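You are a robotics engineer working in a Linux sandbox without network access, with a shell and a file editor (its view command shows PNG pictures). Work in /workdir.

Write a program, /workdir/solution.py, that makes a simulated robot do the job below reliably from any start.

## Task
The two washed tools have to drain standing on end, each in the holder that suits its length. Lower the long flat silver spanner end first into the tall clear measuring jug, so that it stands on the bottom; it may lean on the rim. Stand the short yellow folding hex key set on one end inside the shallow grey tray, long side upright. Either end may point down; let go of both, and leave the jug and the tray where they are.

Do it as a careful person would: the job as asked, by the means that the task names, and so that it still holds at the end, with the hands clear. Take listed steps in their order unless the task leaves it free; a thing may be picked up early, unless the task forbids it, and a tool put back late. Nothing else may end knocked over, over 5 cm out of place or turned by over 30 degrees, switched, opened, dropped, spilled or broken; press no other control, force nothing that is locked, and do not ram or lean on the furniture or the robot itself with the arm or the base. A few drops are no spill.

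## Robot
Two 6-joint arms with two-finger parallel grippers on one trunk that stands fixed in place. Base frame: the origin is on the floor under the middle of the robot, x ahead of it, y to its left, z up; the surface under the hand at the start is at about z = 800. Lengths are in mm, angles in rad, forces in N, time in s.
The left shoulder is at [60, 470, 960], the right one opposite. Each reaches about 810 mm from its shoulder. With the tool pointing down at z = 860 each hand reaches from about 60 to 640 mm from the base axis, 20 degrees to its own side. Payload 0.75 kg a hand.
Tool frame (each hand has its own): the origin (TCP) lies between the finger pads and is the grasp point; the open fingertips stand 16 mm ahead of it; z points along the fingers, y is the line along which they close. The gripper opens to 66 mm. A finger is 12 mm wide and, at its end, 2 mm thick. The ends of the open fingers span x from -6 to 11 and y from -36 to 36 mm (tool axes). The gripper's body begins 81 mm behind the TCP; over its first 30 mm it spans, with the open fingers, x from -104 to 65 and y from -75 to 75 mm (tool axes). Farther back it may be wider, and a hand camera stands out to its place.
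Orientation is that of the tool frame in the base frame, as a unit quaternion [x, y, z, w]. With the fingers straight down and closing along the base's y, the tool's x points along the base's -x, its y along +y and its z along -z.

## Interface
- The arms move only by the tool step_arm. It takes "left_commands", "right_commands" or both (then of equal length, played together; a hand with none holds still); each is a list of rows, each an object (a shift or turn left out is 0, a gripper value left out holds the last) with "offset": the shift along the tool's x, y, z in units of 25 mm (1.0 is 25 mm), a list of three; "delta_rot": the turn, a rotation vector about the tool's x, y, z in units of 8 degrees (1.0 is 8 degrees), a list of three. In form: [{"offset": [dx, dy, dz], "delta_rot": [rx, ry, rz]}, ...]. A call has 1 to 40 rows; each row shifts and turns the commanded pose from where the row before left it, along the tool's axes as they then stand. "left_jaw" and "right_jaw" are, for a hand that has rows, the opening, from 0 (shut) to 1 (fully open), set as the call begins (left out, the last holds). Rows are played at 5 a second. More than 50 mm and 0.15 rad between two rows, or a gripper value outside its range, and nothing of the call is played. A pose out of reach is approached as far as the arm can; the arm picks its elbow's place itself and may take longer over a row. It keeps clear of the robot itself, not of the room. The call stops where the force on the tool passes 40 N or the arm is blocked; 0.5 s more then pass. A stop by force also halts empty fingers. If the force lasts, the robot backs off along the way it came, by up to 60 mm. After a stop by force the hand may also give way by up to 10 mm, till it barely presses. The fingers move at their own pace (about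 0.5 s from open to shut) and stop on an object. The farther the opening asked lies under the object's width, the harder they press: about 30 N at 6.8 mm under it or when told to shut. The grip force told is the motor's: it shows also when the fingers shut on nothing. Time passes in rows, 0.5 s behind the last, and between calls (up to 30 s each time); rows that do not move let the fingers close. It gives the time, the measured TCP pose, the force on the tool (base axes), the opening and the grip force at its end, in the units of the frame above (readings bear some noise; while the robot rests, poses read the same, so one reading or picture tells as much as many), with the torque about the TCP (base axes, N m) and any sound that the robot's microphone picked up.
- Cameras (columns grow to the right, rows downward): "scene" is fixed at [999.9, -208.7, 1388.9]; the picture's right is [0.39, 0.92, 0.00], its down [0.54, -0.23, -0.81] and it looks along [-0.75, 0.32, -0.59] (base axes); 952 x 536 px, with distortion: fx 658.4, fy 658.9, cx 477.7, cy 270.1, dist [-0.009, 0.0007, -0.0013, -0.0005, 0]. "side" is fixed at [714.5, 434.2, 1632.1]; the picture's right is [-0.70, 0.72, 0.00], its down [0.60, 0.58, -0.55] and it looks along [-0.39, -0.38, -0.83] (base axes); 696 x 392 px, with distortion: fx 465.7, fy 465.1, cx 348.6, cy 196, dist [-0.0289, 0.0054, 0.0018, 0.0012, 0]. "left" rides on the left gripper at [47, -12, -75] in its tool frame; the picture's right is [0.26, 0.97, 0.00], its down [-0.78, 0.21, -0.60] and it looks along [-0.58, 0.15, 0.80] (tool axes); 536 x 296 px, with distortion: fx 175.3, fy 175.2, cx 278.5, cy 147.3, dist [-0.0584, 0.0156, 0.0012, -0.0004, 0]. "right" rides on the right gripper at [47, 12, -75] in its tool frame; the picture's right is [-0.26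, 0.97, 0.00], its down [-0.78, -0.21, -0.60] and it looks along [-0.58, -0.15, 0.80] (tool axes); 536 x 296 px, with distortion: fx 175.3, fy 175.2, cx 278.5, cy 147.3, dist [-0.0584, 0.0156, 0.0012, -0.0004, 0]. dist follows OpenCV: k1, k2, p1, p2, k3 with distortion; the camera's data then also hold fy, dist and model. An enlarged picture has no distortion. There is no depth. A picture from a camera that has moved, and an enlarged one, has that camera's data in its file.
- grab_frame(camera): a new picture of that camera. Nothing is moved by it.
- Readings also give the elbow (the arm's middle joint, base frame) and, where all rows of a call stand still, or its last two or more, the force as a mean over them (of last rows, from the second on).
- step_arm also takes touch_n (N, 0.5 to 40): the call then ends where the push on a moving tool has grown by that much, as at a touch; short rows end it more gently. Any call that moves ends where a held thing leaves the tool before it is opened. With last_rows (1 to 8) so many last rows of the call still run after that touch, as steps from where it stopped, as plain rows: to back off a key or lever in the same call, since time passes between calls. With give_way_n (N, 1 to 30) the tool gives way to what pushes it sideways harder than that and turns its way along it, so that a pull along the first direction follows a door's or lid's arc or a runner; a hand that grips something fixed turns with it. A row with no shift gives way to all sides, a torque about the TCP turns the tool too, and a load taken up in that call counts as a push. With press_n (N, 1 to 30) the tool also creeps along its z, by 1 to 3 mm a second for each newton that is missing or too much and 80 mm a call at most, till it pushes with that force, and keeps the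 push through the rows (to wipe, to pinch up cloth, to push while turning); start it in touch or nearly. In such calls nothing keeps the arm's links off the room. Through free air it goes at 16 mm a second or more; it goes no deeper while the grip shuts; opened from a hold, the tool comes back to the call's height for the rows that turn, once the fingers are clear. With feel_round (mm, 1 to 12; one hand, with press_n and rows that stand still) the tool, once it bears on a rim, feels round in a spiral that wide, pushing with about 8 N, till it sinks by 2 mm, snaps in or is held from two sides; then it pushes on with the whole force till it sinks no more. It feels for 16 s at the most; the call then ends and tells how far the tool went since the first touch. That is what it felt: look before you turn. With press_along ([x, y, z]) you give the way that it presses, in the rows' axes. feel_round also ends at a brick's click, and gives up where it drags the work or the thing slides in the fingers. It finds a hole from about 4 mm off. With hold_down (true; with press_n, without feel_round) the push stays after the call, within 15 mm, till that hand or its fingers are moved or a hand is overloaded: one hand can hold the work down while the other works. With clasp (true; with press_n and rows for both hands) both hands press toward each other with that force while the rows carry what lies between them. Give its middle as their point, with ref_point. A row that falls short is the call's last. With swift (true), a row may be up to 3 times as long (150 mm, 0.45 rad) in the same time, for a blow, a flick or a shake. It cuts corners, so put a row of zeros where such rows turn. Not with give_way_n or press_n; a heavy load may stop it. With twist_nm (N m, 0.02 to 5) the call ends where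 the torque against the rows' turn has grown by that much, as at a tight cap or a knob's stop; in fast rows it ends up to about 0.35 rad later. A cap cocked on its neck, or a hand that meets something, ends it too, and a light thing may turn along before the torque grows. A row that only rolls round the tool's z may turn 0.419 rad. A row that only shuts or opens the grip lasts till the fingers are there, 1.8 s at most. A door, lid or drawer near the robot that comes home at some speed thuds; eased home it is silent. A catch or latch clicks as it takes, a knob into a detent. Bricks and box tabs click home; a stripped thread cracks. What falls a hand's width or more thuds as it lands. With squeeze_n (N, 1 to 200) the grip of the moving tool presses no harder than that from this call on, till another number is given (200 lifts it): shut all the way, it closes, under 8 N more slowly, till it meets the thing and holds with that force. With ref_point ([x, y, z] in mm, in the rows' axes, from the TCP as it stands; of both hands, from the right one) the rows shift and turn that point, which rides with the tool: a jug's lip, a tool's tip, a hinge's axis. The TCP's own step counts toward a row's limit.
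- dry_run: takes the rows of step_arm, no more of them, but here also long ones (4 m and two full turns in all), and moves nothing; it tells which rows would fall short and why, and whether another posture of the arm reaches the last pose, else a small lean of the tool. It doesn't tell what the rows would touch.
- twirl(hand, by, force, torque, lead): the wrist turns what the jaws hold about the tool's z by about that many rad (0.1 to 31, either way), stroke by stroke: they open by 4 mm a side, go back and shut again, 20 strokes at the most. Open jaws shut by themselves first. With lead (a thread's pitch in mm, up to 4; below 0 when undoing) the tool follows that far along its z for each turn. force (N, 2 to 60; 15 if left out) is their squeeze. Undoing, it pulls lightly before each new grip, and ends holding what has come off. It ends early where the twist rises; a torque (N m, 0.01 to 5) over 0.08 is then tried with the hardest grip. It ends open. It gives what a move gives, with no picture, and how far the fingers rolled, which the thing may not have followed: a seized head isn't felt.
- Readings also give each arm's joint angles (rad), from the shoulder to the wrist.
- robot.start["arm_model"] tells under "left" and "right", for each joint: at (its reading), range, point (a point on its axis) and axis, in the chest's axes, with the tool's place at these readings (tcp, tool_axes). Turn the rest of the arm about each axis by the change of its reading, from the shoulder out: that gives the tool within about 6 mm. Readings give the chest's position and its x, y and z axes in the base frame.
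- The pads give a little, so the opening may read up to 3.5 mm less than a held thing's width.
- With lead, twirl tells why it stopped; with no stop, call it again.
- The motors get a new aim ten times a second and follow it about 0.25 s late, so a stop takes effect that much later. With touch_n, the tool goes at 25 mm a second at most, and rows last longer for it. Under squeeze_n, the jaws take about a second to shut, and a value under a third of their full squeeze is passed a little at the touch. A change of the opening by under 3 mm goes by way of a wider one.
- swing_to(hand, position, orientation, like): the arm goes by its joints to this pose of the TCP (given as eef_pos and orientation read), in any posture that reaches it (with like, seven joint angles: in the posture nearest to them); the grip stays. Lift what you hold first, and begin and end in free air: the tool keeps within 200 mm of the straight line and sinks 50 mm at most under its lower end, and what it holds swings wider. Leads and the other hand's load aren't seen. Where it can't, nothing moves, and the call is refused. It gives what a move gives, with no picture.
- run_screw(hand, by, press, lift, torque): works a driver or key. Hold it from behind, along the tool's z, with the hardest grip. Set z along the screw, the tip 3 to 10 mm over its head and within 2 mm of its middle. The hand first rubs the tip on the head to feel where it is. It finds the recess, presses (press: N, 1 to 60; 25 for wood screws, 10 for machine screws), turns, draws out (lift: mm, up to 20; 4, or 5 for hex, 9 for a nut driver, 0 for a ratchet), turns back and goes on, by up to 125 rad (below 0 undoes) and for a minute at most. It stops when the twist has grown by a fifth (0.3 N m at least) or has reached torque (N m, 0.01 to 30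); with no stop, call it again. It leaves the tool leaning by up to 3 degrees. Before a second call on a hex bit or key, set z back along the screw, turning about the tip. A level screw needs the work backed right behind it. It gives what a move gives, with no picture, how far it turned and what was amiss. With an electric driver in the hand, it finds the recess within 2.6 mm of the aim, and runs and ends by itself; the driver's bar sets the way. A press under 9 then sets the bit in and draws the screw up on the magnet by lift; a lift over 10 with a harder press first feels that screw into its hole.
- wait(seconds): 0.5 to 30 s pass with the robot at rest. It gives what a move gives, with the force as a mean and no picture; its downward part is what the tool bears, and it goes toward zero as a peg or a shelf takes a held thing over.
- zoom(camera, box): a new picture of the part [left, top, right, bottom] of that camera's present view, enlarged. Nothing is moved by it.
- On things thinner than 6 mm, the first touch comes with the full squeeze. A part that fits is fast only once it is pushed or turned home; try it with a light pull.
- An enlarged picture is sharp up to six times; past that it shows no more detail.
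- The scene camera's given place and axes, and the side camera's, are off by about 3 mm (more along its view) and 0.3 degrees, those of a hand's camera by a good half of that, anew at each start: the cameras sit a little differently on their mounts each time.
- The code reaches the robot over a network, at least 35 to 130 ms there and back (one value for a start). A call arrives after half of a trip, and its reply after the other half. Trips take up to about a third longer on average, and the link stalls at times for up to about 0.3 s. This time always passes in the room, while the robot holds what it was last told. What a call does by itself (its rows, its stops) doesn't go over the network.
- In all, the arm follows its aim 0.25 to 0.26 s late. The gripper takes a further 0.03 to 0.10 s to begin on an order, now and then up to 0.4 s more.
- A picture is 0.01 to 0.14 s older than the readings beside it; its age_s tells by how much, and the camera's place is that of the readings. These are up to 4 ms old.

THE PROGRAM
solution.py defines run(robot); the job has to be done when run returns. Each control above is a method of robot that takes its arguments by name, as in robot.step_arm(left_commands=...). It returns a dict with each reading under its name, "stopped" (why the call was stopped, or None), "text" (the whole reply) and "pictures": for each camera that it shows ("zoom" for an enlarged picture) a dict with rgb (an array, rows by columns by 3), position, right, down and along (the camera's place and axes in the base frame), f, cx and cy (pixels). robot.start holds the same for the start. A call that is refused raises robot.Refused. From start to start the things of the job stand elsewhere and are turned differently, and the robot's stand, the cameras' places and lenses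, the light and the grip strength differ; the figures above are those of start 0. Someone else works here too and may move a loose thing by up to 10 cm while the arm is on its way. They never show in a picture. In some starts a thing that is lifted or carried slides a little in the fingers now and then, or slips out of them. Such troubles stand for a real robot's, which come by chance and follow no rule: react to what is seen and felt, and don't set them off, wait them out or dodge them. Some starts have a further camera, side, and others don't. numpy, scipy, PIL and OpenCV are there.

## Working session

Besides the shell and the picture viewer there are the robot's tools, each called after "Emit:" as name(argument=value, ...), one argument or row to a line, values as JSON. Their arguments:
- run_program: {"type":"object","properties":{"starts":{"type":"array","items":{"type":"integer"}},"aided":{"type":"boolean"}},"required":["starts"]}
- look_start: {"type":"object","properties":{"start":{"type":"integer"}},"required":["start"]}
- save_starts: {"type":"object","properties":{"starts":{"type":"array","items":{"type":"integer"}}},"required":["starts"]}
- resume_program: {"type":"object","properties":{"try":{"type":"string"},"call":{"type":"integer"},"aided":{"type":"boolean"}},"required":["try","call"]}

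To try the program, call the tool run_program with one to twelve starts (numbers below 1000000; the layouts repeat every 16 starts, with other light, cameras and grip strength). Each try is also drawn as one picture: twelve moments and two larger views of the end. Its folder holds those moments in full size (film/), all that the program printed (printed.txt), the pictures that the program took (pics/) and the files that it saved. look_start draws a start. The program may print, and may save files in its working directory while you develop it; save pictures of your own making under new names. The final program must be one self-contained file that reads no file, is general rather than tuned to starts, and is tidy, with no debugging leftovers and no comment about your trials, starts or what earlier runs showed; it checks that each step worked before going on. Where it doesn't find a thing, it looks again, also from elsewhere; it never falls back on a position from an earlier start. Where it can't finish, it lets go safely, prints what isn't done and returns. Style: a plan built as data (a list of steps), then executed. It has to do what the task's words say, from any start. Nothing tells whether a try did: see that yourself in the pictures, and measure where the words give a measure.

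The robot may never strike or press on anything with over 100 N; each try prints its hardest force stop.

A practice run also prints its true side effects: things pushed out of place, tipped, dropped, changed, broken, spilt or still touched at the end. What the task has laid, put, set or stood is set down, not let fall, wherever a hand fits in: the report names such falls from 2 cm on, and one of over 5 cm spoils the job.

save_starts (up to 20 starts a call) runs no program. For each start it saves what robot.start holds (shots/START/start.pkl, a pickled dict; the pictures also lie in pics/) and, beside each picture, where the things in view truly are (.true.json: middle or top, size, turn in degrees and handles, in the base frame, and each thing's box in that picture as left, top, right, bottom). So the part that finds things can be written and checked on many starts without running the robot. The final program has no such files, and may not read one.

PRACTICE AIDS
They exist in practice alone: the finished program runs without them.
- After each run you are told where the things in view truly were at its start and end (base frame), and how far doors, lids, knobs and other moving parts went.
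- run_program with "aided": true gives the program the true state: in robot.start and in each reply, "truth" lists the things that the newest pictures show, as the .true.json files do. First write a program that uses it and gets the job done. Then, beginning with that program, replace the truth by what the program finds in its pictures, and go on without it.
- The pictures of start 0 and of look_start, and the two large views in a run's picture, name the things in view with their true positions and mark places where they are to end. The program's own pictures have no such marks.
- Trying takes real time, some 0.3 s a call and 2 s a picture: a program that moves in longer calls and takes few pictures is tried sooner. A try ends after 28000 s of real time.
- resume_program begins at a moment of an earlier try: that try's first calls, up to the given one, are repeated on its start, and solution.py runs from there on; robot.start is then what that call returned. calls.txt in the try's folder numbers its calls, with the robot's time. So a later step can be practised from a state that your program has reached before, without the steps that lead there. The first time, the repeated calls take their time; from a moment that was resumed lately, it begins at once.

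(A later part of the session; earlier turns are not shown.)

```bash
cd /workdir; cat src/30_shapes.py src/40_vision.py
```

```text
# -------------------------------------------------------------------------------------- shapes

# Points on a contour with its tangent and its outward side; the kind of edge that it shows in a
# picture, and the contrast that counts as a clear edge.
Contour = namedtuple("Contour", "points tangents outward kind contrast")


def segment(a, b, spacing):
    a, b = np.asarray(a, float), np.asarray(b, float)
    count = max(2, int(np.linalg.norm(b - a) / spacing))
    return a + np.outer((np.arange(count) + 0.5) / count, b - a), np.tile(unit(b - a), (count, 1))


def arc(centre, radius, first, last, count):
    angles = np.linspace(first, last, count)
    return centre + radius * heading(angles), heading(angles + np.pi / 2), heading(angles)


def contour(pieces, kind, contrast):
    return Contour(*(np.concatenate(part) for part in zip(*pieces)), kind, contrast)


def silhouette(corners, eye, spacing, inset=0.0):
    """Pieces of contour on those edges of an upright box that bound it as seen from the eye."""
    centre = corners.mean(axis=0)
    pieces = []
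    for i, j in BOX_EDGES:
        outward = np.sign((corners[i] + corners[j]) / 2 - centre)
        facing = (outward * (eye - corners[i]))[outward != 0] > 0
        if facing[0] != facing[1]:
            points, tangents = segment(corners[i], corners[j], spacing)
            pieces.append((points - inset * outward, tangents, np.tile(outward, (len(points), 1))))
    return pieces


def sight_crosses(corners, eye, points, until=np.inf):
    """Whether the line from the eye through each point meets an upright box."""
    ends = (corners[[0, -1], None] - eye) / (points - eye + 1e-9)
    enter, leave = ends.min(axis=0).max(axis=1), ends.max(axis=0).min(axis=1)
    return (enter < leave) & (enter < until)


def only(outline, keep):
    return Contour(*(part[keep] for part in outline[:3]), *outline[3:])


class Spanner:
    """x runs from the ring to the open jaws, z through the flat."""
    name = "spanner"
    half = np.array([112.5, 20.5, 6.0])
    rests = [pose(position=5.5 * Z)]
    yaws = np.arange(0, 360, 4) * DEG
    colour, body = "grey", np.linspace((-80, 0, 0), (80, 0, 0), 17)
    blocks = [box((-113, -80), (-15, 15), (-6, 6)), box((-80, 70), (-11, 11), (-4, 4)), box((70, 113), (-21, 21), (-5, 5))]
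    waist = np.array([0.0, 18.0, 5.0])
    opening, parting, grip_offset, tip_height = 46.0, 36.0, 34.0, 0.0
    ring, ring_radius, head, head_radius = np.array([-97.5, 0, 0]), 14.7, np.array([93.5, 0, 0]), 20.3
    shank = [(-80.0, 8.5), (36.0, 9.5), (57.0, 10.7), (71.0, 13.0)]

    def outline(self, eye, kind="warm", contrast=0.35):
        face = np.sign(eye[2]) * Z
        pieces = [arc(self.ring + 5.5 * face, self.ring_radius, 50 * DEG, 310 * DEG, 18)]
        for side in (1, -1):
            pieces.append(arc(self.head + 4 * face, self.head_radius, side * 50 * DEG, side * 130 * DEG, 7))
            for (x0, y0), (x1, y1) in zip(self.shank, self.shank[1:]):
                points, tangents = segment((x0, side * y0, 0), (x1, side * y1, 0), 7)
                pieces.append((points + 2 * face, tangents, np.tile(side * Y, (len(points), 1))))
        return [contour(pieces, kind, contrast)]


class HexKeySet:
    """Two yellow plates with the keys between them; x is the long side, y crosses the plates."""
    name = "hex key set"
    half = np.array([52.5, 18.0, 14.0])
    rests = [pose(position=14 * Z), pose(turn(X, 90 * DEG), 18 * Z)]
    yaws = np.arange(0, 180, 6) * DEG
    colour, body = "yellow", box(np.linspace(-36, 36, 5), (-16, 16), (-12, 12))
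    blocks = [box((-53, 53), (-18, 18), (-14, 14))]
    waist = np.array([0.0, 36.0, 28.0])
    opening, parting, grip_offset, tip_height = 60.0, 66.0, 22.0, 6.0
    plates = [box((-52.5, 52.5), ys, (-14, 14)) for ys in ((-18, -13.5), (13.5, 18))]
    keys = box((-48, 48), (-13.5, 13.5), (-11, 11))

    def outline(self, eye):
        outlines = []
        for plate, other in (self.plates, self.plates[::-1]):
            edges = contour(silhouette(plate, eye, 4.5, inset=0.4), "warm", 0.25)
            hidden = sight_crosses(other, eye, edges.points) | sight_crosses(self.keys, eye, edges.points)
            outlines.append(only(edges, ~hidden)[:3])
        return [contour(outlines, "warm", 0.25)]


class Tray:
    """The origin lies on the bench under its middle; x is the long side."""
    name = "tray"
    half = np.array([77.5, 55.0, 45.0])
    rests = [pose()]
    yaws = np.arange(0, 180, 5) * DEG
    colour, body = "grey", box(np.linspace(-65, 65, 5), np.linspace(-42, 42, 4), (45,))
    blocks = [box(xs, ys, (0, 45)) for xs, ys in (((-78, 78), (-55, -50)), ((-78, 78), (50, 55)),
                                                  ((-78, -72), (-55, 55)), ((72, 78), (-55, 55)))]
    blocks.append(box((-76, 76), (-53, 53), (0, 4)))
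    floor = 4.0

    @staticmethod
    def sides(length, width, z):
        pieces = []
        for out, reach, run, span in ((X, length, Y, width), (Y, width, X, length)):
            for side in (out, -out):
                points, tangents = segment(-run * (span - 7), run * (span - 7), 8)
                pieces.append((points + side * reach + z * Z, tangents, np.tile(side, (len(points), 1))))
        return pieces

    def outline(self, eye):
        length, width, height = self.half
        outer = contour(self.sides(length, width, height), "warm", 0.2)
        inner = contour(self.sides(length - 4.5, width - 4.5, height), "any", 0.15)
        foot = contour(self.sides(length - 2.5, width - 2.5, 0.5), "warm", 0.2)
        facing = np.sum((eye - foot.points) * foot.outward, axis=1) > 0.12 * eye[2]
        return [outer, inner] + ([only(foot, facing)] if facing.any() else [])


class Jug:
    """The origin lies on the bench under the middle of its bottom; x points to the handle."""
    name = "jug"
    half = np.array([71.0, 60.0, 145.0])
    rests = [pose()]
    yaws = np.arange(0, 360, 20) * DEG
    colour, body = "any", np.zeros((1, 3))
    floor, height, rim, base = 4.0, 145.0, 59.3, 48.0
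    blocks = [placed(pose(turn(Z, angle)), box((56, 59), (-11, 11), (0, 145))) for angle in np.arange(0, 360, 20) * DEG]
    blocks += [box((-42, 42), (-42, 42), (0, 4)), box((-72, -56), (-10, 10), (120, 145)), box((56, 104), (-11, 11), (25, 136))]

    def lip(self, angles):
        bulge = 11.5 * np.exp(-((angles % (2 * np.pi) - np.pi) / (19 * DEG)) ** 2)
        return (self.rim + bulge)[:, None] * heading(angles) + self.height * Z

    def outline(self, eye):
        angles = np.arange(0, 360, 6) * DEG
        rim = self.lip(angles), unit(self.lip(angles + 0.01) - self.lip(angles)), heading(angles)
        bottom = arc(self.floor * Z, self.base - 2, 0, 2 * np.pi, 24)
        lines = contour([rim, bottom], "line", 0.04)
        cone = self.base + (self.rim - self.base) * eye[2] / self.height
        if np.hypot(eye[0], eye[1]) < 1.3 * cone:
            return [lines]
        toward, spread = np.arctan2(eye[1], eye[0]), np.arccos(cone / np.hypot(eye[0], eye[1]))
        walls = [arc(Z, self.base, toward - 0.9 * spread, toward + 0.9 * spread, 14)]
        for out in heading(toward + np.array([spread, -spread])):
            points, tangents = segment(self.base * out, self.rim * out + self.height * Z, 9)
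            walls.append((points, tangents, np.tile(out, (len(points), 1))))
        return [lines, contour(walls, "warm", 0.1)]


SPANNER, HEX_KEY_SET, TRAY, JUG = Spanner(), HexKeySet(), Tray(), Jug()


# -------------------------------------------------------------------------------------- vision

FIXED_CAMERAS = ("scene", "side")


def pick(image, pixels):
    """Values of an image at pixels given in an array of any shape; zero outside."""
    flat = np.nan_to_num(pixels, nan=-9).reshape(-1, 2).astype(np.float32)
    padded = np.zeros((-(-len(flat) // 1024), 1024, 2), np.float32)
    padded.reshape(-1, 2)[:len(flat)] = flat
    values = cv2.remap(image, padded, None, cv2.INTER_LINEAR)
    return values.reshape(-1, *image.shape[2:])[:len(flat)].reshape(pixels.shape[:-1] + image.shape[2:])


class View:
    """One picture with its camera; the blocks that stand in front of the bench are masked."""

    def __init__(self, camera, picture, blocks=()):
        self.camera, self.picture, self.blocks = camera, picture, list(blocks)
        self.fixed = camera in FIXED_CAMERAS
        self.eye = np.asarray(picture["position"], float)
        self.axes = np.array([picture["right"], picture["down"], picture["along"]], float)
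        self.rgb = cv2.GaussianBlur(picture["rgb"].astype(np.float32), (0, 0), 0.6)
        red, green, blue = cv2.split(self.rgb)
        self.warmth = (red - blue) / (red + blue + 30)
        self.light = np.log((red + green + blue) / 3 + 30)
        self.slopes = {}
        self.open = 1 - self.shadow(blocks)

    def project(self, points):
        local = (points - self.eye) @ self.axes.T
        depth = np.where(local[..., 2] > 5, local[..., 2], np.nan)
        x, y = np.clip(local[..., 0] / depth, -4, 4), np.clip(local[..., 1] / depth, -4, 4)
        k1, k2, p1, p2 = self.picture.get("dist", (0, 0, 0, 0))[:4]
        r2 = x * x + y * y
        gain = 1 + r2 * (k1 + r2 * k2)
        u = x * gain + 2 * p1 * x * y + p2 * (r2 + 2 * x * x)
        v = y * gain + 2 * p2 * x * y + p1 * (r2 + 2 * y * y)
        return np.stack([self.picture["cx"] + self.picture["f"] * u,
                         self.picture["cy"] + self.picture.get("fy", self.picture["f"]) * v], -1)

    def shadow(self, blocks):
        """An image that is 1 where some boxes show."""
        image = np.zeros(self.light.shape, np.float32)
        for block in blocks:
            pixels = self.project(along_edges(block, 15))
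            pixels = pixels[~np.isnan(pixels[:, 0])]
            if len(pixels) > 2:
                cv2.fillConvexPoly(image, cv2.convexHull(pixels.round().astype(np.int32)), 1)
        return image

    def without(self, blocks):
        return View(self.camera, self.picture, self.blocks + blocks)

    def sees(self, points):
        return pick(self.open, self.project(points)) > 0.99

    def scale(self, point):
        """Pixels to a millimetre at a point."""
        return self.picture["f"] / max((point - self.eye) @ self.axes[2], 20)

    def colour(self, name):
        """How well each pixel suits a colour, from 0 to 1."""
        red, green, blue = cv2.split(self.rgb)
        if name == "yellow":
            value = ((np.minimum(red, green) - blue) / (red + blue + 30) - 0.12) / 0.1
        elif name == "grey":
            value = np.minimum(0.38 - abs(self.warmth + 0.03), 0.2 - self.warmth) / 0.15
        elif name == "bench":
            value = np.minimum((-self.warmth - 0.28) / 0.08, (blue - 60) / 20)
        else:
            value = np.ones_like(red)
        return np.clip(value, 0, 1)

    def edge(self, outline, pixels, normals, blur):
        """Strength of the outline's kind of edge across the normals; 1 is a clear edge."""
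        if (outline.kind, blur) not in self.slopes:
            layers = {"warm": [self.warmth], "line": [self.light], "any": [self.warmth, self.light]}[outline.kind]
            orders = ((2, 0), (1, 1), (0, 2)) if outline.kind == "line" else ((1, 0), (0, 1))
            self.slopes[outline.kind, blur] = cv2.merge([
                cv2.Sobel(cv2.GaussianBlur(layer, (0, 0), blur), -1, *order)
                for layer in layers for order in orders]) * (blur + 0.5) * (blur if outline.kind == "line" else 0.31)
        slopes = pick(self.slopes[outline.kind, blur], pixels)
        u, v = normals[..., 0], normals[..., 1]
        if outline.kind == "line":
            across = slopes[..., 0] * u * u + 2 * slopes[..., 1] * u * v + slopes[..., 2] * v * v
            strength = -across - abs(slopes[..., 0] + slopes[..., 2] - across)
            return np.nan_to_num(strength) / 4 / outline.contrast
        across = slopes[..., 0::2] * u[..., None] + slopes[..., 1::2] * v[..., None]
        lengthwise = slopes[..., 0::2] * v[..., None] - slopes[..., 1::2] * u[..., None]
        strength = -across[..., 0] if outline.kind == "warm" else np.linalg.norm(across, axis=-1)
        return np.nan_to_num(strength - np.linalg.norm(lengthwise, axis=-1)) / outline.contrast

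    def trace(self, outline_of, frame):
        """The outlines of a thing at a pose: each with its points, pixels and outward normals."""
        for outline in outline_of(placed(inv(frame), self.eye)):
            points = placed(frame, outline.points)
            pixels = self.project(points)
            tangents = unit(self.project(placed(frame, outline.points + outline.tangents)) - pixels)
            normals = tangents[:, ::-1] * (1, -1)
            outward = self.project(placed(frame, outline.points + outline.outward)) - pixels
            yield outline, points, pixels, normals * np.sign(np.sum(normals * outward, axis=1))[:, None]


# A fitted pose, the share of its outline that the pictures bear out, and the share in view.
Fit = namedtuple("Fit", "pose support seen")
UNSEEN_CREDIT = 0.3


def freedom(shift, spin, axes=np.eye(3)):
    """Columns that span how far a pose may be off: shifts along some axes and turns about them."""
    spread = np.concatenate([np.broadcast_to(shift, 3), np.broadcast_to(spin, 3)]).astype(float)
    return (np.kron(np.eye(2), axes) * spread)[:, spread > 0]


def agreement(views, outline_of, frame, motions, blur):
    """For each small motion of a thing, how well its outline then lies on edges."""
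    scores = []
    for view in views:
        for outline, points, _, normals in view.trace(outline_of, frame):
            pixels = view.project(points @ motions[:, :3, :3].transpose(0, 2, 1) + motions[:, None, :3, 3])
            strength = np.clip(view.edge(outline, pixels, normals, blur), 0, 1)
            scores.append(np.where(pick(view.open, pixels) > 0.99, strength, UNSEEN_CREDIT))
    return np.concatenate(scores, axis=1).mean(axis=1)


def rate(views, outline_of, frame):
    strengths, total = [], 0
    for view in views:
        reach = np.linspace(-1, 1, 5)[:, None, None] * max(1.0, 0.7 * view.scale(frame[:3, 3]))
        for outline, points, pixels, normals in view.trace(outline_of, frame):
            strength = view.edge(outline, pixels + reach * normals, normals, 1.0).max(axis=0)
            strengths.append(np.clip(strength, 0, 1)[view.sees(points)])
            total += len(points)
    strengths = np.concatenate(strengths)
    return Fit(frame, strengths.sum() / max(len(strengths), 1), len(strengths) / max(total, 1))


def merit(fit):
    return fit.support * fit.seen + UNSEEN_CREDIT * (1 - fit.seen)


def snap(views, outline_of, guess, spread, pivot, offset, reaches):
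    """Pull an outline onto the nearest edges; offset is the pose's departure in units of spread."""
    for reach in reaches:
        frame = nudges(pivot, spread @ offset)[0] @ guess
        probes = nudges(pivot, (offset + 0.01 * np.eye(len(offset))) @ spread.T) @ guess @ inv(frame)
        steps = np.arange(-reach, reach + 0.01, 0.25)
        rows, errors, weights = [], [], []
        for view in views:
            for outline, points, pixels, normals in view.trace(outline_of, frame):
                strength = view.edge(outline, pixels + steps[:, None, None] * normals, normals, 1.0)
                peaks = (strength[1:-1] >= strength[:-2]) & (strength[1:-1] > strength[2:])
                clear = np.clip(strength[1:-1], 0, 2) * peaks
                best = np.argmax(clear * np.exp(-(steps[1:-1, None] / reach) ** 2), axis=0)
                moved = np.array([view.project(placed(probe, points)) for probe in probes])
                rows.append(np.nan_to_num(np.sum((moved - pixels) * normals, axis=2).T) / 0.01)
                errors.append(steps[1:-1][best])
                weights.append(np.minimum(clear[best, np.arange(len(best))], 1) ** 2 * view.sees(points))
        rows, errors, weights = (np.concatenate(part) for part in (rows, errors, weights))
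        change = np.zeros(len(offset))
        for _ in range(4):
            trust = weights / (1 + ((errors - rows @ change) / (0.4 + reach / 6)) ** 2) / 2
            change = np.linalg.solve((rows.T * trust) @ rows + np.eye(len(offset)), (rows.T * trust) @ errors - offset)
        offset = offset + change
    return offset


def fit_pose(views, outline_of, guess, spread, pivot=None, trials=600):
    """The pose near a guess whose outline lies best on the pictures' edges."""
    pivot = guess[:3, 3] if pivot is None else pivot
    random = np.random.default_rng(0)
    size = spread.shape[1]
    offsets = np.zeros((1, size))
    scale = min(view.scale(guess[:3, 3]) for view in views)
    for width, blur in ((1.2, 3.0), (0.5, 2.0), (0.2, 1.0)):
        offsets = offsets[random.integers(len(offsets), size=trials)] + width * random.normal(size=(trials, size))
        blur *= max(1, round(scale / 1.5))
        scores = agreement(views, outline_of, guess, nudges(pivot, offsets @ spread.T), blur)
        offsets = offsets[np.argsort(0.002 * np.sum(offsets ** 2, axis=1) - scores)[:trials // 50]]
    reaches = np.array([3, 3, 2, 1.5]) * max(1, scale / 1.2)
    offsets = [snap(views, outline_of, guess, spread, pivot, offset, reaches) for offset in offsets[:2]]
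    return max((rate(views, outline_of, nudges(pivot, spread @ offset)[0] @ guess) for offset in offsets), key=merit)


CELL = 3.0
GRID = np.stack(np.meshgrid(np.arange(130, 760, CELL), np.arange(-620, 620, CELL), [BENCH_Z], indexing="ij"), -1)[:, :, 0]


def bench_area(views):
    """The cells of the grid that lie within the bounds of the blue bench top."""
    blue = np.max([pick(view.colour("bench"), view.project(GRID)) for view in views], axis=0) > 0.5
    blue = cv2.morphologyEx(blue.astype(np.uint8), cv2.MORPH_OPEN, np.ones((7, 7), np.uint8))
    count, labels, stats, _ = cv2.connectedComponentsWithStats(blue)
    large = [label for label in range(1, count) if stats[label, cv2.CC_STAT_AREA] > 3000]
    left, top, width, height = cv2.boundingRect(np.isin(labels, large).astype(np.uint8))
    area = np.zeros(blue.shape, bool)
    area[top:top + height, left:left + width] = True
    return area


def likely_places(views, thing, rest, area, count):
    """Poses on the bench at which a thing's colour and its outline from above suit the pictures best."""
    margin = int(np.hypot(*thing.half[:2]) / CELL) + 2
    outlines = thing.outline(placed(inv(rest), (1, 1, 3000)))
    colours = [view.colour(thing.colour) for view in views]
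    levels = functools.cache(lambda z: [view.project(GRID + z * Z) for view in views])
    slopes = functools.cache(lambda z: [[view.project(GRID + z * Z + axis) - pixels for axis in (X, Y)]
                                        for view, pixels in zip(views, levels(z))])

    @functools.cache
    def layer(index, z, sector=0):
        values = []
        for view, colour, pixels, (by_x, by_y) in zip(views, colours, levels(z), slopes(z)):
            if index is None:
                value = pick(colour, pixels)
            else:
                tangents = by_y * np.cos(sector * 15 * DEG) - by_x * np.sin(sector * 15 * DEG)
                strength = view.edge(outlines[index], pixels, unit(tangents[..., ::-1] * (-1, 1)), 1.0)
                value = cv2.dilate(np.clip(strength, 0, 1).astype(np.float32), np.ones((3, 3)))
            values.append(np.where(pick(view.open, pixels) > 0.99, value, UNSEEN_CREDIT))
        return np.pad(np.mean(values, axis=0, dtype=np.float32), margin)

    def under(point, index, *sector):
        i, j = (point[:2] / CELL).round().astype(int) + margin
        return layer(index, 4 * round(point[2] / 4), *sector)[i:i + area.shape[0], j:j + area.shape[1]]

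    scores = []
    for yaw in thing.yaws:
        frame = pose(turn(Z, yaw)) @ rest
        edges = [under(point, index, round(np.arctan2(out[1], out[0]) / (15 * DEG)) % 24)
                 for index, outline in enumerate(outlines)
                 for point, tangent, out in zip(placed(frame, outline.points), outline.tangents @ frame[:3, :3].T,
                                                outline.outward @ frame[:3, :3].T) if abs(tangent[2]) < 0.1]
        filling = [under(point, None) for point in placed(frame, thing.body)]
        scores.append(sum(edges) / len(edges) * sum(filling) / len(filling))
    best, yaws = np.where(area, np.max(scores, axis=0), 0), thing.yaws[np.argmax(scores, axis=0)]
    places = []
    for _ in range(count):
        cell = np.unravel_index(best.argmax(), best.shape)
        if best[cell] > 0.08:
            places.append(pose(turn(Z, yaws[cell]), GRID[cell]) @ rest)
        best[np.linalg.norm(GRID - GRID[cell], axis=-1) < 20] = 0
    return places
```

```bash
cd /workdir; cat src/50_planning.py src/60_rig.py
```

```text
# ------------------------------------------------------------------------------------ planning

ROBOT_PLATE = box((-300, 190), (-605, 605), (780, 840))


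def hull_of(thing, frame):
    """Boxes that cover a thing, in the base frame."""
    return [placed(frame, block) for block in thing.blocks]


def disc(radius):
    size = 2 * int(radius) + 1
    return cv2.getStructuringElement(cv2.MORPH_ELLIPSE, (size, size))


@functools.cache
def hand_points(gap):
    """Points on the fingers and on the rest of the hand, in the tool frame."""
    return [np.concatenate([along_edges(block, 16) for block in blocks]) for blocks in (finger_blocks(gap), HAND_BLOCKS)]


def crowding(clearance, wanted):
    """The cost of passing an obstacle this closely."""
    return 8 * (max(0.0, wanted - clearance) / wanted) ** 2 + (10 if clearance <= 0 else 0)


class Terrain:
    """A height map of obstacles, raised to cover some boxes; it rates hand poses and routes."""
    RADII = np.array([0, 3, 6, 9, 12, 15, 18, 24, 30, 42])

    def __init__(self, heights, blocks):
        self.heights = heights.astype(np.float32)
        for block in blocks + [ROBOT_PLATE]:
            cells = ((block[:, 1::-1] - GRID[0, 0, 1::-1]) / CELL).round().astype(np.int32)
            under = cv2.fillConvexPoly(np.zeros(heights.shape, np.float32), cv2.convexHull(cells), block[:, 2].max())
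            self.heights = np.maximum(self.heights, under)
        self.tops = np.array([cv2.dilate(self.heights, disc(radius / CELL)) for radius in self.RADII])

    def clearance(self, points):
        cells = np.clip(((points[:, :2] - GRID[0, 0, :2]) / CELL).round(), 0, np.array(GRID.shape[:2]) - 1).astype(int)
        above = points[:, 2] - self.tops[:, cells[:, 0], cells[:, 1]]
        if above[0].min() < 0:
            return above[0].min() / 4
        return min(np.maximum(above, self.RADII[:, None]).min(), self.RADII[-1])

    def pose_cost(self, arm, hand, gap, load=None, joints=None, room=20.0):
        """The cost of a hand's pose, with the points of its load given in the tool frame."""
        slack = arm.slack(arm.solve(hand) if joints is None else joints)
        if slack < 0.03:
            return np.inf
        fingers, body = hand_points(round(gap))
        cost = crowding(self.clearance(placed(hand, fingers)), room - 8) + (max(0.0, 0.25 - slack) / 0.08) ** 2
        for points in (placed(hand, part) for part in (body, load) if part is not None):
            cost += crowding(min(self.clearance(points), points[:, 2].min() - BENCH_Z), room)
        return cost

    def route(self, arm, first, last, gap, load=None):
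        """The cost and the poses of the cheapest route up, across and down between two hand poses."""
        best = np.inf, None
        for rise, drop in sorted(itertools.product((0, 50, 110, 180, 260), (0, 50, 120, 200)), key=sum):
            cost = (rise + drop) / 150
            ends = shifted(first, rise * Z), shifted(last, drop * Z)
            joints = [arm.solve(end) for end in ends]
            if cost >= best[0] or min(map(arm.slack, joints)) < 0:
                continue
            across = [(arm.tool(angles), angles) for angles in arm.sweep(*joints)]
            cost += max(self.pose_cost(arm, hand, gap, load, angles, room=40) for hand, angles in across)
            cost += np.abs(joints[1] - joints[0]).sum() / 8
            if cost < best[0]:
                best = cost, straight(first, ends[0])[:-1] + [hand for hand, _ in across] + straight(ends[1], last)[1:]
        return best


def hidden_share(eye, points, blocks):
    """The share of points that some box hides from the eye."""
    hidden = np.zeros(len(points), bool)
    for block in blocks:
        to_cube = inv((block[[4, 2, 1]] - block[0]).T).T
        hidden |= sight_crosses(box((0, 1), (0, 1), (0, 1)), (eye - block[0]) @ to_cube, (points - block[0]) @ to_cube, 1)
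    return hidden.mean()


# How a tool is held: grip is the hand's pose in the tool's frame, up the tool's axis that ends upright.
Hold = namedtuple("Hold", "arm grip up")
# The tool's poses in its holder's frame: where it waits for a look, where it enters and where it stands.
Stand = namedtuple("Stand", "lookout entry target cost")

SLANTS = np.array([15, 25, 33, 41]) * DEG
JUG_LEAN = -16 * DEG
HOVER = 25.0
COST_LIMIT = 40.0


def held_width(tool, grip):
    return abs(grip[:3, 1]) @ tool.waist


def grips(tool, frame):
    """Slanted grips on a lying tool, with the hand's camera over the end that is to go up."""
    underside = frame[2, 3] - abs(frame[2, :3]) @ (tool.half * (0, 1, 1))
    for end, slant in itertools.product((1, -1), SLANTS):
        along = unit(end * frame[:3, 0] * (1, 1, 0))
        x, z = along * np.cos(slant) - Z * np.sin(slant), -along * np.sin(slant) - Z * np.cos(slant)
        axes = np.column_stack([x, np.cross(z, x), z])
        hand = pose(axes, placed(frame, end * tool.grip_offset * X) - axes @ FINGERTIP)
        hand[2, 3] = underside + tool.tip_height + 16 * np.cos(slant) + 7 * np.sin(slant)
        yield inv(frame) @ hand, end * X, slant


def upended(tool, hold, foot, toward_hand, lean):
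    """The pose of a held tool with its lower end at a point and its top leaning toward the hand."""
    back = unit(np.cross(hold.up, np.cross(-hold.grip[:3, 2], hold.up)))
    axes = (turn(np.cross(Z, toward_hand), lean) @ np.column_stack([Z, toward_hand, np.cross(Z, toward_hand)])
            @ np.array([hold.up, back, np.cross(hold.up, back)]))
    return pose(axes, foot + tool.half[0] * axes @ hold.up)


def lookout(holder, hold, target):
    """The tool's pose above and beside its target from which the hand's camera sees the holder past the load."""
    frame = shifted(target, (holder.half[2] + HOVER + 10) * Z)
    hand = frame @ hold.grip
    eye = placed(hand, HAND_CAMERA * (1, hold.arm.mirror, 1))
    ray = hand[:3, :3] @ (FREE_SIGHT * (1, hold.arm.mirror, 1))
    return shifted(frame, (ray * (eye[2] - holder.half[2] / 2) / ray[2] - eye) * (1, 1, 0))


def stands(tool, holder, hold):
    """The ways to bring a held tool down into its holder, from all sides."""
    for toward_hand in heading(np.arange(0, 360, 15) * DEG):
        if holder is JUG:
            choices = [(6 * toward_hand, JUG_LEAN + tilt, JUG_LEAN, tilt) for tilt in np.array([0, 16, 32]) * DEG]
        else:
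            choices = [(offset * X, 0.0, 0.0, abs(offset) / 50) for offset in (-22, 0, 22)]
        for foot, first_lean, last_lean, cost in choices:
            entry = upended(tool, hold, foot + (holder.half[2] + HOVER) * Z, toward_hand, first_lean)
            target = upended(tool, hold, foot + holder.floor * Z, toward_hand, last_lean)
            yield Stand(lookout(holder, hold, target), entry, target, cost)


def viewpoint(hand):
    """Where the hand waits before a grip, so that its camera takes in the whole tool."""
    return hand @ pose(position=(22, 0, -65))


def withdrawn(hand):
    return hand @ pose(position=-60 * Z)


class Planner:
    """Chooses the hold and the stand for one tool, given its holder's pose and the obstacles."""

    def __init__(self, tool, holder, place, terrain):
        self.tool, self.holder, self.place, self.terrain = tool, holder, place, terrain

    def load(self, grip):
        return placed(inv(grip), np.concatenate([along_edges(block, 20) for block in self.tool.blocks]))

    def hand_at(self, hold, frame):
        """The hand's pose when the tool has this pose in the holder's frame."""
        return self.place @ frame @ hold.grip

    def rated_stands(self, hold):
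        """The stands that the arm can reach, the best first."""
        rated, width, load = [], held_width(self.tool, hold.grip), self.load(hold.grip)
        for stand in stands(self.tool, self.holder, hold):
            lookout, entry, target = (self.hand_at(hold, frame) for frame in stand[:3])
            cost = stand.cost
            for hand, gap, points in ((entry, width, None), (target, self.tool.parting, None),
                                      (withdrawn(target), self.tool.parting, None), (lookout, width, load)):
                cost += self.terrain.pose_cost(hold.arm, hand, gap, points) if cost < COST_LIMIT else 0
            if cost < COST_LIMIT:
                rated.append(stand._replace(cost=cost))
        return sorted(rated, key=lambda stand: stand.cost)

    def carry(self, hold, hand, stand):
        """The cost and the poses of the route of a held tool to a stand's lookout."""
        cost, poses = self.terrain.route(hold.arm, hand, self.hand_at(hold, stand.lookout),
                                         held_width(self.tool, hold.grip), self.load(hold.grip))
        return cost + stand.cost, poses

    def holds(self, arms, frame):
        """The holds by which the tool can be taken from a pose, each with its cost."""
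        for arm, (grip, up, slant) in itertools.product(arms, grips(self.tool, frame)):
            hand = frame @ grip
            cost = self.terrain.pose_cost(arm, hand, self.tool.opening)
            cost += self.terrain.pose_cost(arm, viewpoint(hand), FULL_GAP)
            if cost < COST_LIMIT:
                yield cost + abs(slant - 30 * DEG) / (20 * DEG), Hold(arm, grip, up)

    def best_hold(self, arms, frame):
        """The cost and the hold of the best way from a lying pose into the holder."""
        ways = [(cost, hold, stand) for cost, hold in self.holds(arms, frame) for stand in self.rated_stands(hold)[:3]]
        ways.sort(key=lambda way: way[0] + way[2].cost)
        return min(((cost + self.carry(hold, frame @ hold.grip, stand)[0], hold) for cost, hold, stand in ways[:12]),
                   key=lambda way: way[0], default=(np.inf, None))


# --------------------------------------------------------------------------------------- robot

TOUCH_FORCE = 4.0


def rows_of(poses):
    """The rows of step_arm that lead through some poses."""
    return [{"offset": ((inv(a) @ b)[:3, 3] / 25).tolist(), "delta_rot": (rotation_between(a, b) / (8 * DEG)).tolist()}
            for a, b in zip(poses, poses[1:])]


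class Rig:
    """The robot with its latest readings.  Moves start from the pose that is read."""

    def __init__(self, robot):
        self.robot = robot
        self.reading = robot.start
        self.arms = [Arm(side, robot.start) for side in ("right", "left")]
        self.fixed = {camera: View(camera, picture)
                      for camera, picture in robot.start["pictures"].items() if camera in FIXED_CAMERAS}

    def hand(self, arm):
        return pose(Rotation.from_quat(self.reading[f"{arm.side}_orientation"]).as_matrix(),
                    self.reading[f"{arm.side}_eef_pos"])

    def joints(self, arm):
        return np.delete(self.reading[f"{arm.side}_joint angles"], 2)

    def gap(self, arm):
        return self.reading[f"{arm.side}_finger_gap"]

    def blocks(self, arm):
        return arm.blocks(self.joints(arm), self.hand(arm), self.gap(arm))

    def play(self, arm, rows, **options):
        for first in range(0, len(rows), 40):
            try:
                self.reading = self.robot.step_arm(**{f"{arm.side}_commands": rows[first:first + 40]}, **options)
            except self.robot.Refused as refusal:
                raise Setback(f"the {arm.side} arm refused a move: {refusal}") from refusal
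            if self.reading["stopped"]:
                raise Setback(self.reading["stopped"])

    def follow(self, arm, poses):
        if poses is None:
            raise Setback(f"there is no route for the {arm.side} arm")
        self.play(arm, rows_of(poses))

    def move(self, arm, goal, within=np.inf, stride=20.0):
        """Go straight to a pose, and make up for the soft joints until the reading is near it."""
        for _ in range(3):
            self.follow(arm, straight(self.hand(arm), goal, stride))
            distance, angle = apart(self.hand(arm), goal)
            if distance < within and angle < within * 0.5 * DEG:
                break

    def touch_down(self, arm, down):
        """Sink along a direction until the hand or its load bears lightly on something."""
        for _ in range(5):
            before = self.hand(arm)
            self.play(arm, [{}] * 5, press_n=TOUCH_FORCE, press_along=(down @ before[:3, :3]).tolist())
            if (self.hand(arm) - before)[:3, 3] @ down < 1.5:
                return

    def set_gap(self, arm, gap):
        self.play(arm, [{}], **{f"{arm.side}_jaw": gap / FULL_GAP})

    def masks(self, camera):
        """Boxes that cover what a camera sees of the robot."""
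        return [block for arm in self.arms for block in
                (placed(self.hand(arm), finger_blocks(self.gap(arm))) if arm.side == camera else self.blocks(arm))]

    def view(self, camera):
        return View(camera, self.robot.grab_frame(camera=camera)["pictures"][camera], self.masks(camera))

    def close_up(self, view, points, margin):
        """An enlarged picture of some points of a view and what lies around them; else the view itself."""
        pixels = view.project(points)
        pad = margin * view.scale(points.mean(axis=0))
        low, high = np.maximum(pixels.min(axis=0) - pad, 0), np.minimum(pixels.max(axis=0) + pad, view.open.shape[::-1])
        if not np.all(high - low > 20):
            return view
        reply = self.robot.zoom(camera=view.camera, box=[int(value) for value in (*low, *high)])
        return View(view.camera, reply["pictures"]["zoom"], self.masks(view.camera))
```

```bash
cd /workdir; cat src/65_bench.py src/70_steps.py; cat dev/shim.py dev/lib.py dev/notes.py dev/lg.py
```

```text
# --------------------------------------------------------------------------------------- bench

VOXELS = GRID + np.arange(4, 100, 8)[:, None, None, None] * Z
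ON_BENCH = freedom((4, 4, 0), (0, 0, 4 * DEG))
FOUND = 0.6


def sight(view, thing, guess, spread, pivot=None, trials=2000):
    """Fit a thing's outline to one view."""
    return fit_pose([view], thing.outline, guess, spread, pivot, trials)


class Bench:
    """What is known of the bench top: the things of the job, and the space that was seen to be empty."""

    def __init__(self, rig):
        self.rig = rig
        self.things = {}
        self.area = np.zeros(GRID.shape[:2], bool)
        self.empty = np.zeros(VOXELS.shape[:-1], bool)
        self.clutter = np.full(GRID.shape[:2], BENCH_Z + JUG.height)

    def terrain(self, arm=None, without=None):
        """The obstacles for an arm, the other arm among them."""
        blocks = [block for thing, frame in self.things.items() if thing is not without for block in hull_of(thing, frame)]
        return Terrain(self.clutter, blocks + [block for other in self.rig.arms if arm not in (None, other)
                                               for block in self.rig.blocks(other)])

    def travel(self, arm, goal, without=None):
        """Take an empty hand to a pose, clear of all obstacles."""
        self.rig.follow(arm, self.terrain(arm, without).route(arm, self.rig.hand(arm), goal, self.rig.gap(arm))[1])

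    def park(self, arm):
        """Fold an arm away to where it hides least of the bench from the scene camera."""
        points = box(np.linspace(230, 620, 10), np.linspace(-400, 450, 20), (BENCH_Z, BENCH_Z + 120))
        options = []
        for angle in np.array([90, 60, 30, 0, -30]) * DEG:
            hand = pose(turn(Z, arm.mirror * angle) @ turn(Y, np.pi),
                        arm.shoulder + 250 * heading(arm.mirror * angle) + 130 * Z)
            hidden = hidden_share(self.rig.fixed["scene"].eye, points, arm.blocks(arm.solve(hand), hand, FULL_GAP))
            options.append((hidden - 0.01 * angle, hand))
        hand = min(options, key=lambda option: option[0])[1]
        if apart(self.rig.hand(arm), hand)[0] > 40:
            self.travel(arm, hand)

    def examine(self, view, thing, frame):
        """Fit a thing that rests on the bench to an enlarged picture."""
        view = self.rig.close_up(view, np.concatenate(hull_of(thing, frame)), 45 if thing is JUG else 20)
        turns = np.arange(0, 360, 30) * DEG if thing is JUG else [0]
        spread = freedom((3, 3, 0), (0, 0, (12 if thing is JUG else 2) * DEG))
        return max((sight(view, thing, frame @ pose(turn(Z, yaw)), spread, trials=200) for yaw in turns), key=merit)

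    def search(self, view, thing):
        """The pose of a thing that rests on the bench, or None if the view does not show it."""
        fits = [fit_pose([view], thing.outline, place, ON_BENCH, trials=200)
                for rest in thing.rests for place in likely_places([view], thing, rest, self.area, 6)]
        for fit in sorted(fits, key=merit, reverse=True)[:3]:
            fit = self.examine(view, thing, fit.pose)
            if merit(fit) > FOUND:
                return fit.pose
        return None

    def map_clutter(self, views):
        """Estimate how high whatever is neither bench nor a known thing may stand on each cell."""
        known = [block for thing, frame in self.things.items() for block in hull_of(thing, frame)]
        blocked, excused = np.zeros((2,) + self.empty.shape, bool)
        for view in views:
            doubt = 2 if view.fixed else 14
            explained = cv2.dilate(view.shadow(known), disc(doubt + 2))
            strange = cv2.morphologyEx((view.colour("bench") < 0.5) * view.open * (1 - explained), cv2.MORPH_OPEN, disc(1))
            pixels = view.project(VOXELS)
            visible = pick(view.open * (1 - explained), pixels) > 0.99
            blocked |= visible & (pick(strange, pixels) > 0.5)
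            self.empty |= visible & (pick(cv2.dilate(strange, disc(doubt)), pixels) < 0.5)
            excused |= pick(explained, pixels) > 0.01
        filled = ~self.empty & (blocked | ~excused)
        inland = cv2.erode(self.area.astype(np.uint8), disc(7)) > 0
        footing = cv2.dilate((filled[0] & inland).astype(np.uint8), disc(5)) > 0
        self.clutter = np.where(filled & footing, VOXELS[..., 2] + 4, 0).max(axis=0)

    def survey(self, wanted):
        """Clear the fixed cameras' view and find some things anew."""
        for arm in self.rig.arms:
            self.park(arm)
        views = [self.rig.view(camera) for camera in self.rig.fixed]
        self.area |= bench_area(views)
        for thing in wanted:
            self.things.pop(thing, None)
            for view in views:
                frame = self.search(view, thing)
                if frame is not None:
                    self.things[thing] = frame
                    break
        self.map_clutter(views)


# --------------------------------------------------------------------------------------- steps

ARM_ERROR = freedom(13, 3.5 * DEG)
BACKLASH = 0.3 * ARM_ERROR
CONFIRMED = 0.6


class Job:
    """The steps that take one tool into its holder, and what they have found out so far."""

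    def __init__(self, rig, bench, tool, holder):
        self.rig, self.bench, self.tool, self.holder = rig, bench, tool, holder
        self.planner = self.hold = self.stand = None
        self.aim = None     # the pose of the thing that the hand approaches, as the hand's camera tells it

    @property
    def arm(self):
        return self.hold.arm

    @property
    def hand(self):
        return self.rig.hand(self.arm)

    def holding(self):
        return self.hold is not None and -5 < self.rig.gap(self.arm) - held_width(self.tool, self.hold.grip) < 5

    def take_aim(self, view, thing, spread):
        """Correct the aim by what the hand's camera shows."""
        fit = sight(view, thing, self.aim, spread, self.hand[:3, 3])
        if fit.seen > 0.2:
            if fit.support < CONFIRMED and thing is self.tool:
                raise Setback(f"the {thing.name} is not where it was")
            self.aim = fit.pose

    def watch_load(self):
        """Measure how the tool sits in the fingers; returns the picture with the tool masked."""
        if not self.holding():
            raise Setback(f"the fingers do not hold the {self.tool.name}")
        view, hand = self.rig.view(self.arm.side), self.hand
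        fit = sight(view, self.tool, hand @ inv(self.hold.grip),
                    freedom((4, 2, 3), np.array([1.5, 4, 1.5]) * DEG, hand[:3, :3]), placed(hand, FINGERTIP))
        if fit.support > CONFIRMED:
            self.hold = self.hold._replace(grip=inv(fit.pose) @ hand)
        return view.without(hull_of(self.tool, hand @ inv(self.hold.grip)))

    def survey(self):
        self.bench.survey([thing for thing in (SPANNER, JUG, HEX_KEY_SET, TRAY)
                           if thing in (self.tool, self.holder) or thing not in self.bench.things])
        for thing in (self.tool, self.holder):
            if thing not in self.bench.things:
                raise Setback(f"the {thing.name} was not found")

    def choose_hold(self):
        things = self.bench.things
        self.planner = Planner(self.tool, self.holder, things[self.holder], self.bench.terrain(without=self.tool))
        cost, self.hold = self.planner.best_hold(self.rig.arms, things[self.tool])
        if cost > COST_LIMIT:
            raise Setback(f"no arm has room to take the {self.tool.name} to the {self.holder.name}")

    def reach_for_tool(self):
        self.aim = self.bench.things[self.tool]
        self.bench.travel(self.arm, viewpoint(self.aim @ self.hold.grip))
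        self.take_aim(self.rig.view(self.arm.side), self.tool, ARM_ERROR)

    def straddle_tool(self):
        self.rig.move(self.arm, shifted(self.aim @ self.hold.grip, (self.tool.waist[2] + 17) * Z))
        self.rig.set_gap(self.arm, self.tool.opening)
        self.take_aim(self.rig.view(self.arm.side), self.tool, BACKLASH)
        self.rig.move(self.arm, shifted(self.aim @ self.hold.grip, 2 * Z), stride=7)
        if self.tool.tip_height == 0:
            self.rig.touch_down(self.arm, -Z)
        self.take_aim(self.rig.view(self.arm.side), self.tool, BACKLASH)

    def grip_tool(self):
        self.hold = self.hold._replace(grip=inv(self.aim) @ self.hand)
        self.rig.set_gap(self.arm, 0)
        if not self.holding():
            raise Setback(f"the fingers missed the {self.tool.name}")

    def lift_tool(self):
        self.rig.move(self.arm, shifted(self.hand, 60 * Z), stride=10)
        self.watch_load()

    def carry_to_holder(self):
        options = [(*self.planner.carry(self.hold, self.hand, stand), stand) for stand in self.planner.rated_stands(self.hold)[:6]]
        cost, poses, self.stand = min(options, key=lambda option: option[0], default=(np.inf, None, None))
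        self.rig.follow(self.arm, poses)
        self.rig.move(self.arm, self.planner.hand_at(self.hold, self.stand.lookout))
        self.aim = self.bench.things[self.holder]
        view = self.watch_load()
        sight(view, self.holder, self.aim, ARM_ERROR, self.hand[:3, 3])
        self.take_aim(self.enlarged(view), self.holder, ARM_ERROR)

    def enlarged(self, view):
        return self.rig.close_up(view, np.concatenate(hull_of(self.holder, self.aim)), 40).without(hull_of(self.tool, self.hand @ inv(self.hold.grip)))

    def lower_into_holder(self):
        for frame in (self.stand.entry, shifted(self.stand.target, 30 * Z), shifted(self.stand.target, 8 * Z)):
            self.rig.move(self.arm, self.aim @ frame @ self.hold.grip, within=6, stride=12)
            view = self.watch_load()
            if frame is self.stand.entry:
                held = self.bench.things[self.holder] @ inv(self.aim) @ self.hand @ inv(self.hold.grip)
                sight(self.rig.close_up(self.rig.fixed["scene"], np.concatenate(hull_of(self.tool, held)+hull_of(self.holder, self.bench.things[self.holder])), 30), self.tool, held, BACKLASH)
            sight(view, self.holder, self.aim, BACKLASH, self.hand[:3, 3])
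        self.rig.touch_down(self.arm, -self.aim[:3, 2])
        self.watch_load()

    def let_go(self):
        self.released = self.hand @ inv(self.hold.grip)
        self.bench.things[self.tool] = self.bench.things[self.holder] @ inv(self.aim) @ self.released
        self.rig.set_gap(self.arm, self.tool.parting)
        self.rig.move(self.arm, withdrawn(self.hand), stride=12)

    def check_standing(self):
        view = self.rig.view(self.arm.side)
        sight(view, self.tool, self.released, freedom(6, 5 * DEG))
        self.rig.set_gap(self.arm, FULL_GAP)
        self.bench.park(self.arm)
        frame = self.bench.things[self.tool]
        view = self.rig.close_up(self.rig.fixed["scene"], np.concatenate(hull_of(self.tool, frame)), 40)
        sight(view, self.tool, frame, freedom(6, 5 * DEG))


ROUTINE = [Job.survey, Job.choose_hold, Job.reach_for_tool, Job.straddle_tool, Job.grip_tool, Job.lift_tool,
           Job.carry_to_holder, Job.lower_into_holder, Job.let_go, Job.check_standing]


def perform(step):
    step[1](step[0])


def run(robot):
    rig = Rig(robot)
    bench = Bench(rig)
    for job in (Job(rig, bench, SPANNER, JUG), Job(rig, bench, HEX_KEY_SET, TRAY)):
        try:
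            for action in ROUTINE:
                perform((job, action))
        except Setback as setback:
            print(setback)
            return


# ---- development shim
import pickle as _pickle
_NOTES, _TRACE, _STATE = [], [], dict(step='', spy=None, depth=0)
_sight, _perform, _run = sight, perform, run
def sight(view, thing, guess, *a, **k):
    fit = _sight(view, thing, guess, *a, **k)
    n = dict(tag=_STATE['step'], call=len(_STATE['spy'].log), camera=view.camera, picture=view.picture, blocks=view.blocks,
             thing=thing.name, guess=guess, fitted=fit.pose, support=fit.support, seen=fit.seen, args=(a, k))
    if _NOTES and _NOTES[-1]['picture'] is view.picture and _NOTES[-1]['thing'] == thing.name:
        if merit(fit) > merit(Fit(None, _NOTES[-1]['support'], _NOTES[-1]['seen'])): _NOTES[-1] = n
    else: _NOTES.append(n)
    return fit
def perform(step):
    job = step[0]
    _STATE['step'] = job.tool.name[:3] + ':' + step[1].__name__
    rec = dict(step=_STATE['step'], first=len(_STATE['spy'].log))
    _TRACE.append(rec)
    try: return _perform(step)
    except Setback as e:
        rec['setback'] = str(e); raise
    finally:
        h = job.hold
        rec.update(last=len(_STATE['spy'].log), things={t.name: f for t, f in job.bench.things.items()}, aim=job.aim, stand=job.stand and tuple(job.stand),
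                   hold=h and (h.arm.side, h.grip, h.up), clutter=job.bench.clutter if 'survey' in rec['step'] or 'choose' in rec['step'] else None)
class _Spy:
    def __init__(s, robot):
        s._r = robot; s.start = robot.start; s.Refused = robot.Refused; s.log = []
        if _NO_SIDE: s.start = dict(s.start, pictures={k: v for k, v in s.start['pictures'].items() if k != 'side'})
    def __getattr__(s, name):
        def call(**k):
            r = getattr(s._r, name)(**k); s.log.append((name, k, r)); return r
        return call
_NO_SIDE = False
def run(robot):
    spy = _STATE['spy'] = _Spy(robot)
    try: _run(spy)
    finally: _pickle.dump(dict(start=robot.start, log=spy.log, notes=_NOTES, trace=_TRACE), open('log.pkl', 'wb'))
import glob,sys,pickle,time
sys.path[:0]=['/workdir','/workdir/dev']
from truth import truth,start
from mont import mont
for f in sorted(glob.glob('/workdir/src/*.py')): exec(compile(open(f).read(),f,'exec'))
np.set_printoptions(precision=2,suppress=True,linewidth=170)
def rpose(r,h): return pose(Rotation.from_quat(r[h+'_orientation']).as_matrix(),r[h+'_eef_pos'])
def rq(r,h): return np.delete(np.array(r[h+'_joint angles']),2)
def true_poses(t):
    o={}
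    if 'spanner' in t: o[SPANNER]=pose(turn(Z,t['spanner']['yaw']*DEG),t['spanner']['centre'])
    if 'hex key set' in t: o[HEX_KEY_SET]=pose(turn(Z,t['hex key set']['yaw']*DEG),t['hex key set']['centre'])
    if 'clip tray' in t: o[TRAY]=pose(turn(Z,t['clip tray']['yaw']*DEG+np.pi/2),np.array(t['clip tray']['top'])-4*Z)
    if 'jug' in t: o[JUG]=pose(turn(Z,t['jug']['yaw']*DEG),np.array(t['jug']['top'])-4*Z)
    return o
def draw(view,items,k=1,shade=True):
    im=view.picture['rgb'].copy()
    if shade: im[view.open<.5]=im[view.open<.5]*.6+np.array([60,0,0])
    im=cv2.resize(im,None,fx=k,fy=k,interpolation=cv2.INTER_CUBIC)
    for fn,T,col in items:
        for o,P,px,n in view.trace(fn,T):
            for u in px:
                if np.isfinite(u).all(): cv2.circle(im,tuple(int(a) for a in np.round(((u+.5)*k-.5)*8)),9,col,-1,cv2.LINE_AA,3)
    return im
def yaw_of(T): return np.degrees(np.arctan2(T[1,0],T[0,0]))
from lib import *
import os,re
TH={t.name:t for t in (SPANNER,HEX_KEY_SET,TRAY,JUG)}
def load(run):
    a=str(run).split('_')
    d=glob.glob(f'/workdir/runs/{int(a[0]):03d}_'+(f'start{a[1]}' if len(a)>1 else '*'))[0]
    return pickle.load(open(d+'/log.pkl','rb'))
def tr(r): return {x['name']:x for x in r.get('truth',[])}
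def nview(n): return View(n['camera'],n['picture'],n['blocks'])
def nimg(n,W=536,i=''):
    v=nview(n);th=TH[n['thing']];k=min(W/v.open.shape[1],W*.66/v.open.shape[0])
    im=draw(v,[(th.outline,n['guess'],(255,255,0)),(th.outline,n['fitted'],(255,0,255))],k,shade=True)
    im=np.pad(im,((0,max(0,int(W*.56)-im.shape[0])),(0,max(0,W-im.shape[1])),(0,0)))
    cv2.putText(im,f"{i} {n['tag']} {n['support']:.2f} {n['seen']:.2f}",(4,14),0,.5,(255,255,255),1);return im
def table(L):
    for i,n in enumerate(L['notes']):
        d=n['fitted'][:3,3]-n['guess'][:3,3]
        print(f"{i:2d} c{n['call']:3d} {n['tag']:22s} {n['camera']:5s} {n['thing'][:4]} {n['support']:.2f} {n['seen']:.2f} d{d.round(0)} r{np.degrees(n['guess'][:3,:3]@rotation_between(n['guess'],n['fitted'])).round(0)}")
if __name__=='__main__':
    L=load(sys.argv[1]);N=L['notes']
    if len(sys.argv)==2: table(L);sys.exit()
    I=range(len(N)) if sys.argv[2]=='all' else [j for p in sys.argv[2].split(',') for j in (range(int(p.split('-')[0]),int(p.split('-')[1])+1) if '-' in p else [int(p)])]
    W=int(sys.argv[3]) if len(sys.argv)>3 else 480
    mont([nimg(N[i],W,i) for i in I],'/workdir/pics/a.png',max(1,1920//W))
from notes import *
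L=load(sys.argv[1]);a,b=int(sys.argv[2]),int(sys.argv[3]);side=sys.argv[4] if len(sys.argv)>4 else 'right'
for i,(n,k,r) in enumerate(L['log'],1):
    if a<=i<=b:
        rows=k.get(side+'_commands')
        if n!='step_arm' or rows is None: print(i,n);continue
        T=rpose(L['log'][i-2][2],side) if side+'_eef_pos' in L['log'][i-2][2] else rpose(r,side)
        d=T[:3,:3]@np.sum([np.array(x.get('offset',[0,0,0]))*25 for x in rows],0)
        print(i,f"t{r['time']:.1f}",len(rows),'cmd',d.round(1),{a:b for a,b in k.items() if 'commands' not in a and a!='press_along'},'pos',r[side+'_eef_pos'],'F',r[side+'_force'],'gap',r[side+'_finger_gap'],r['stopped'] or '')
```

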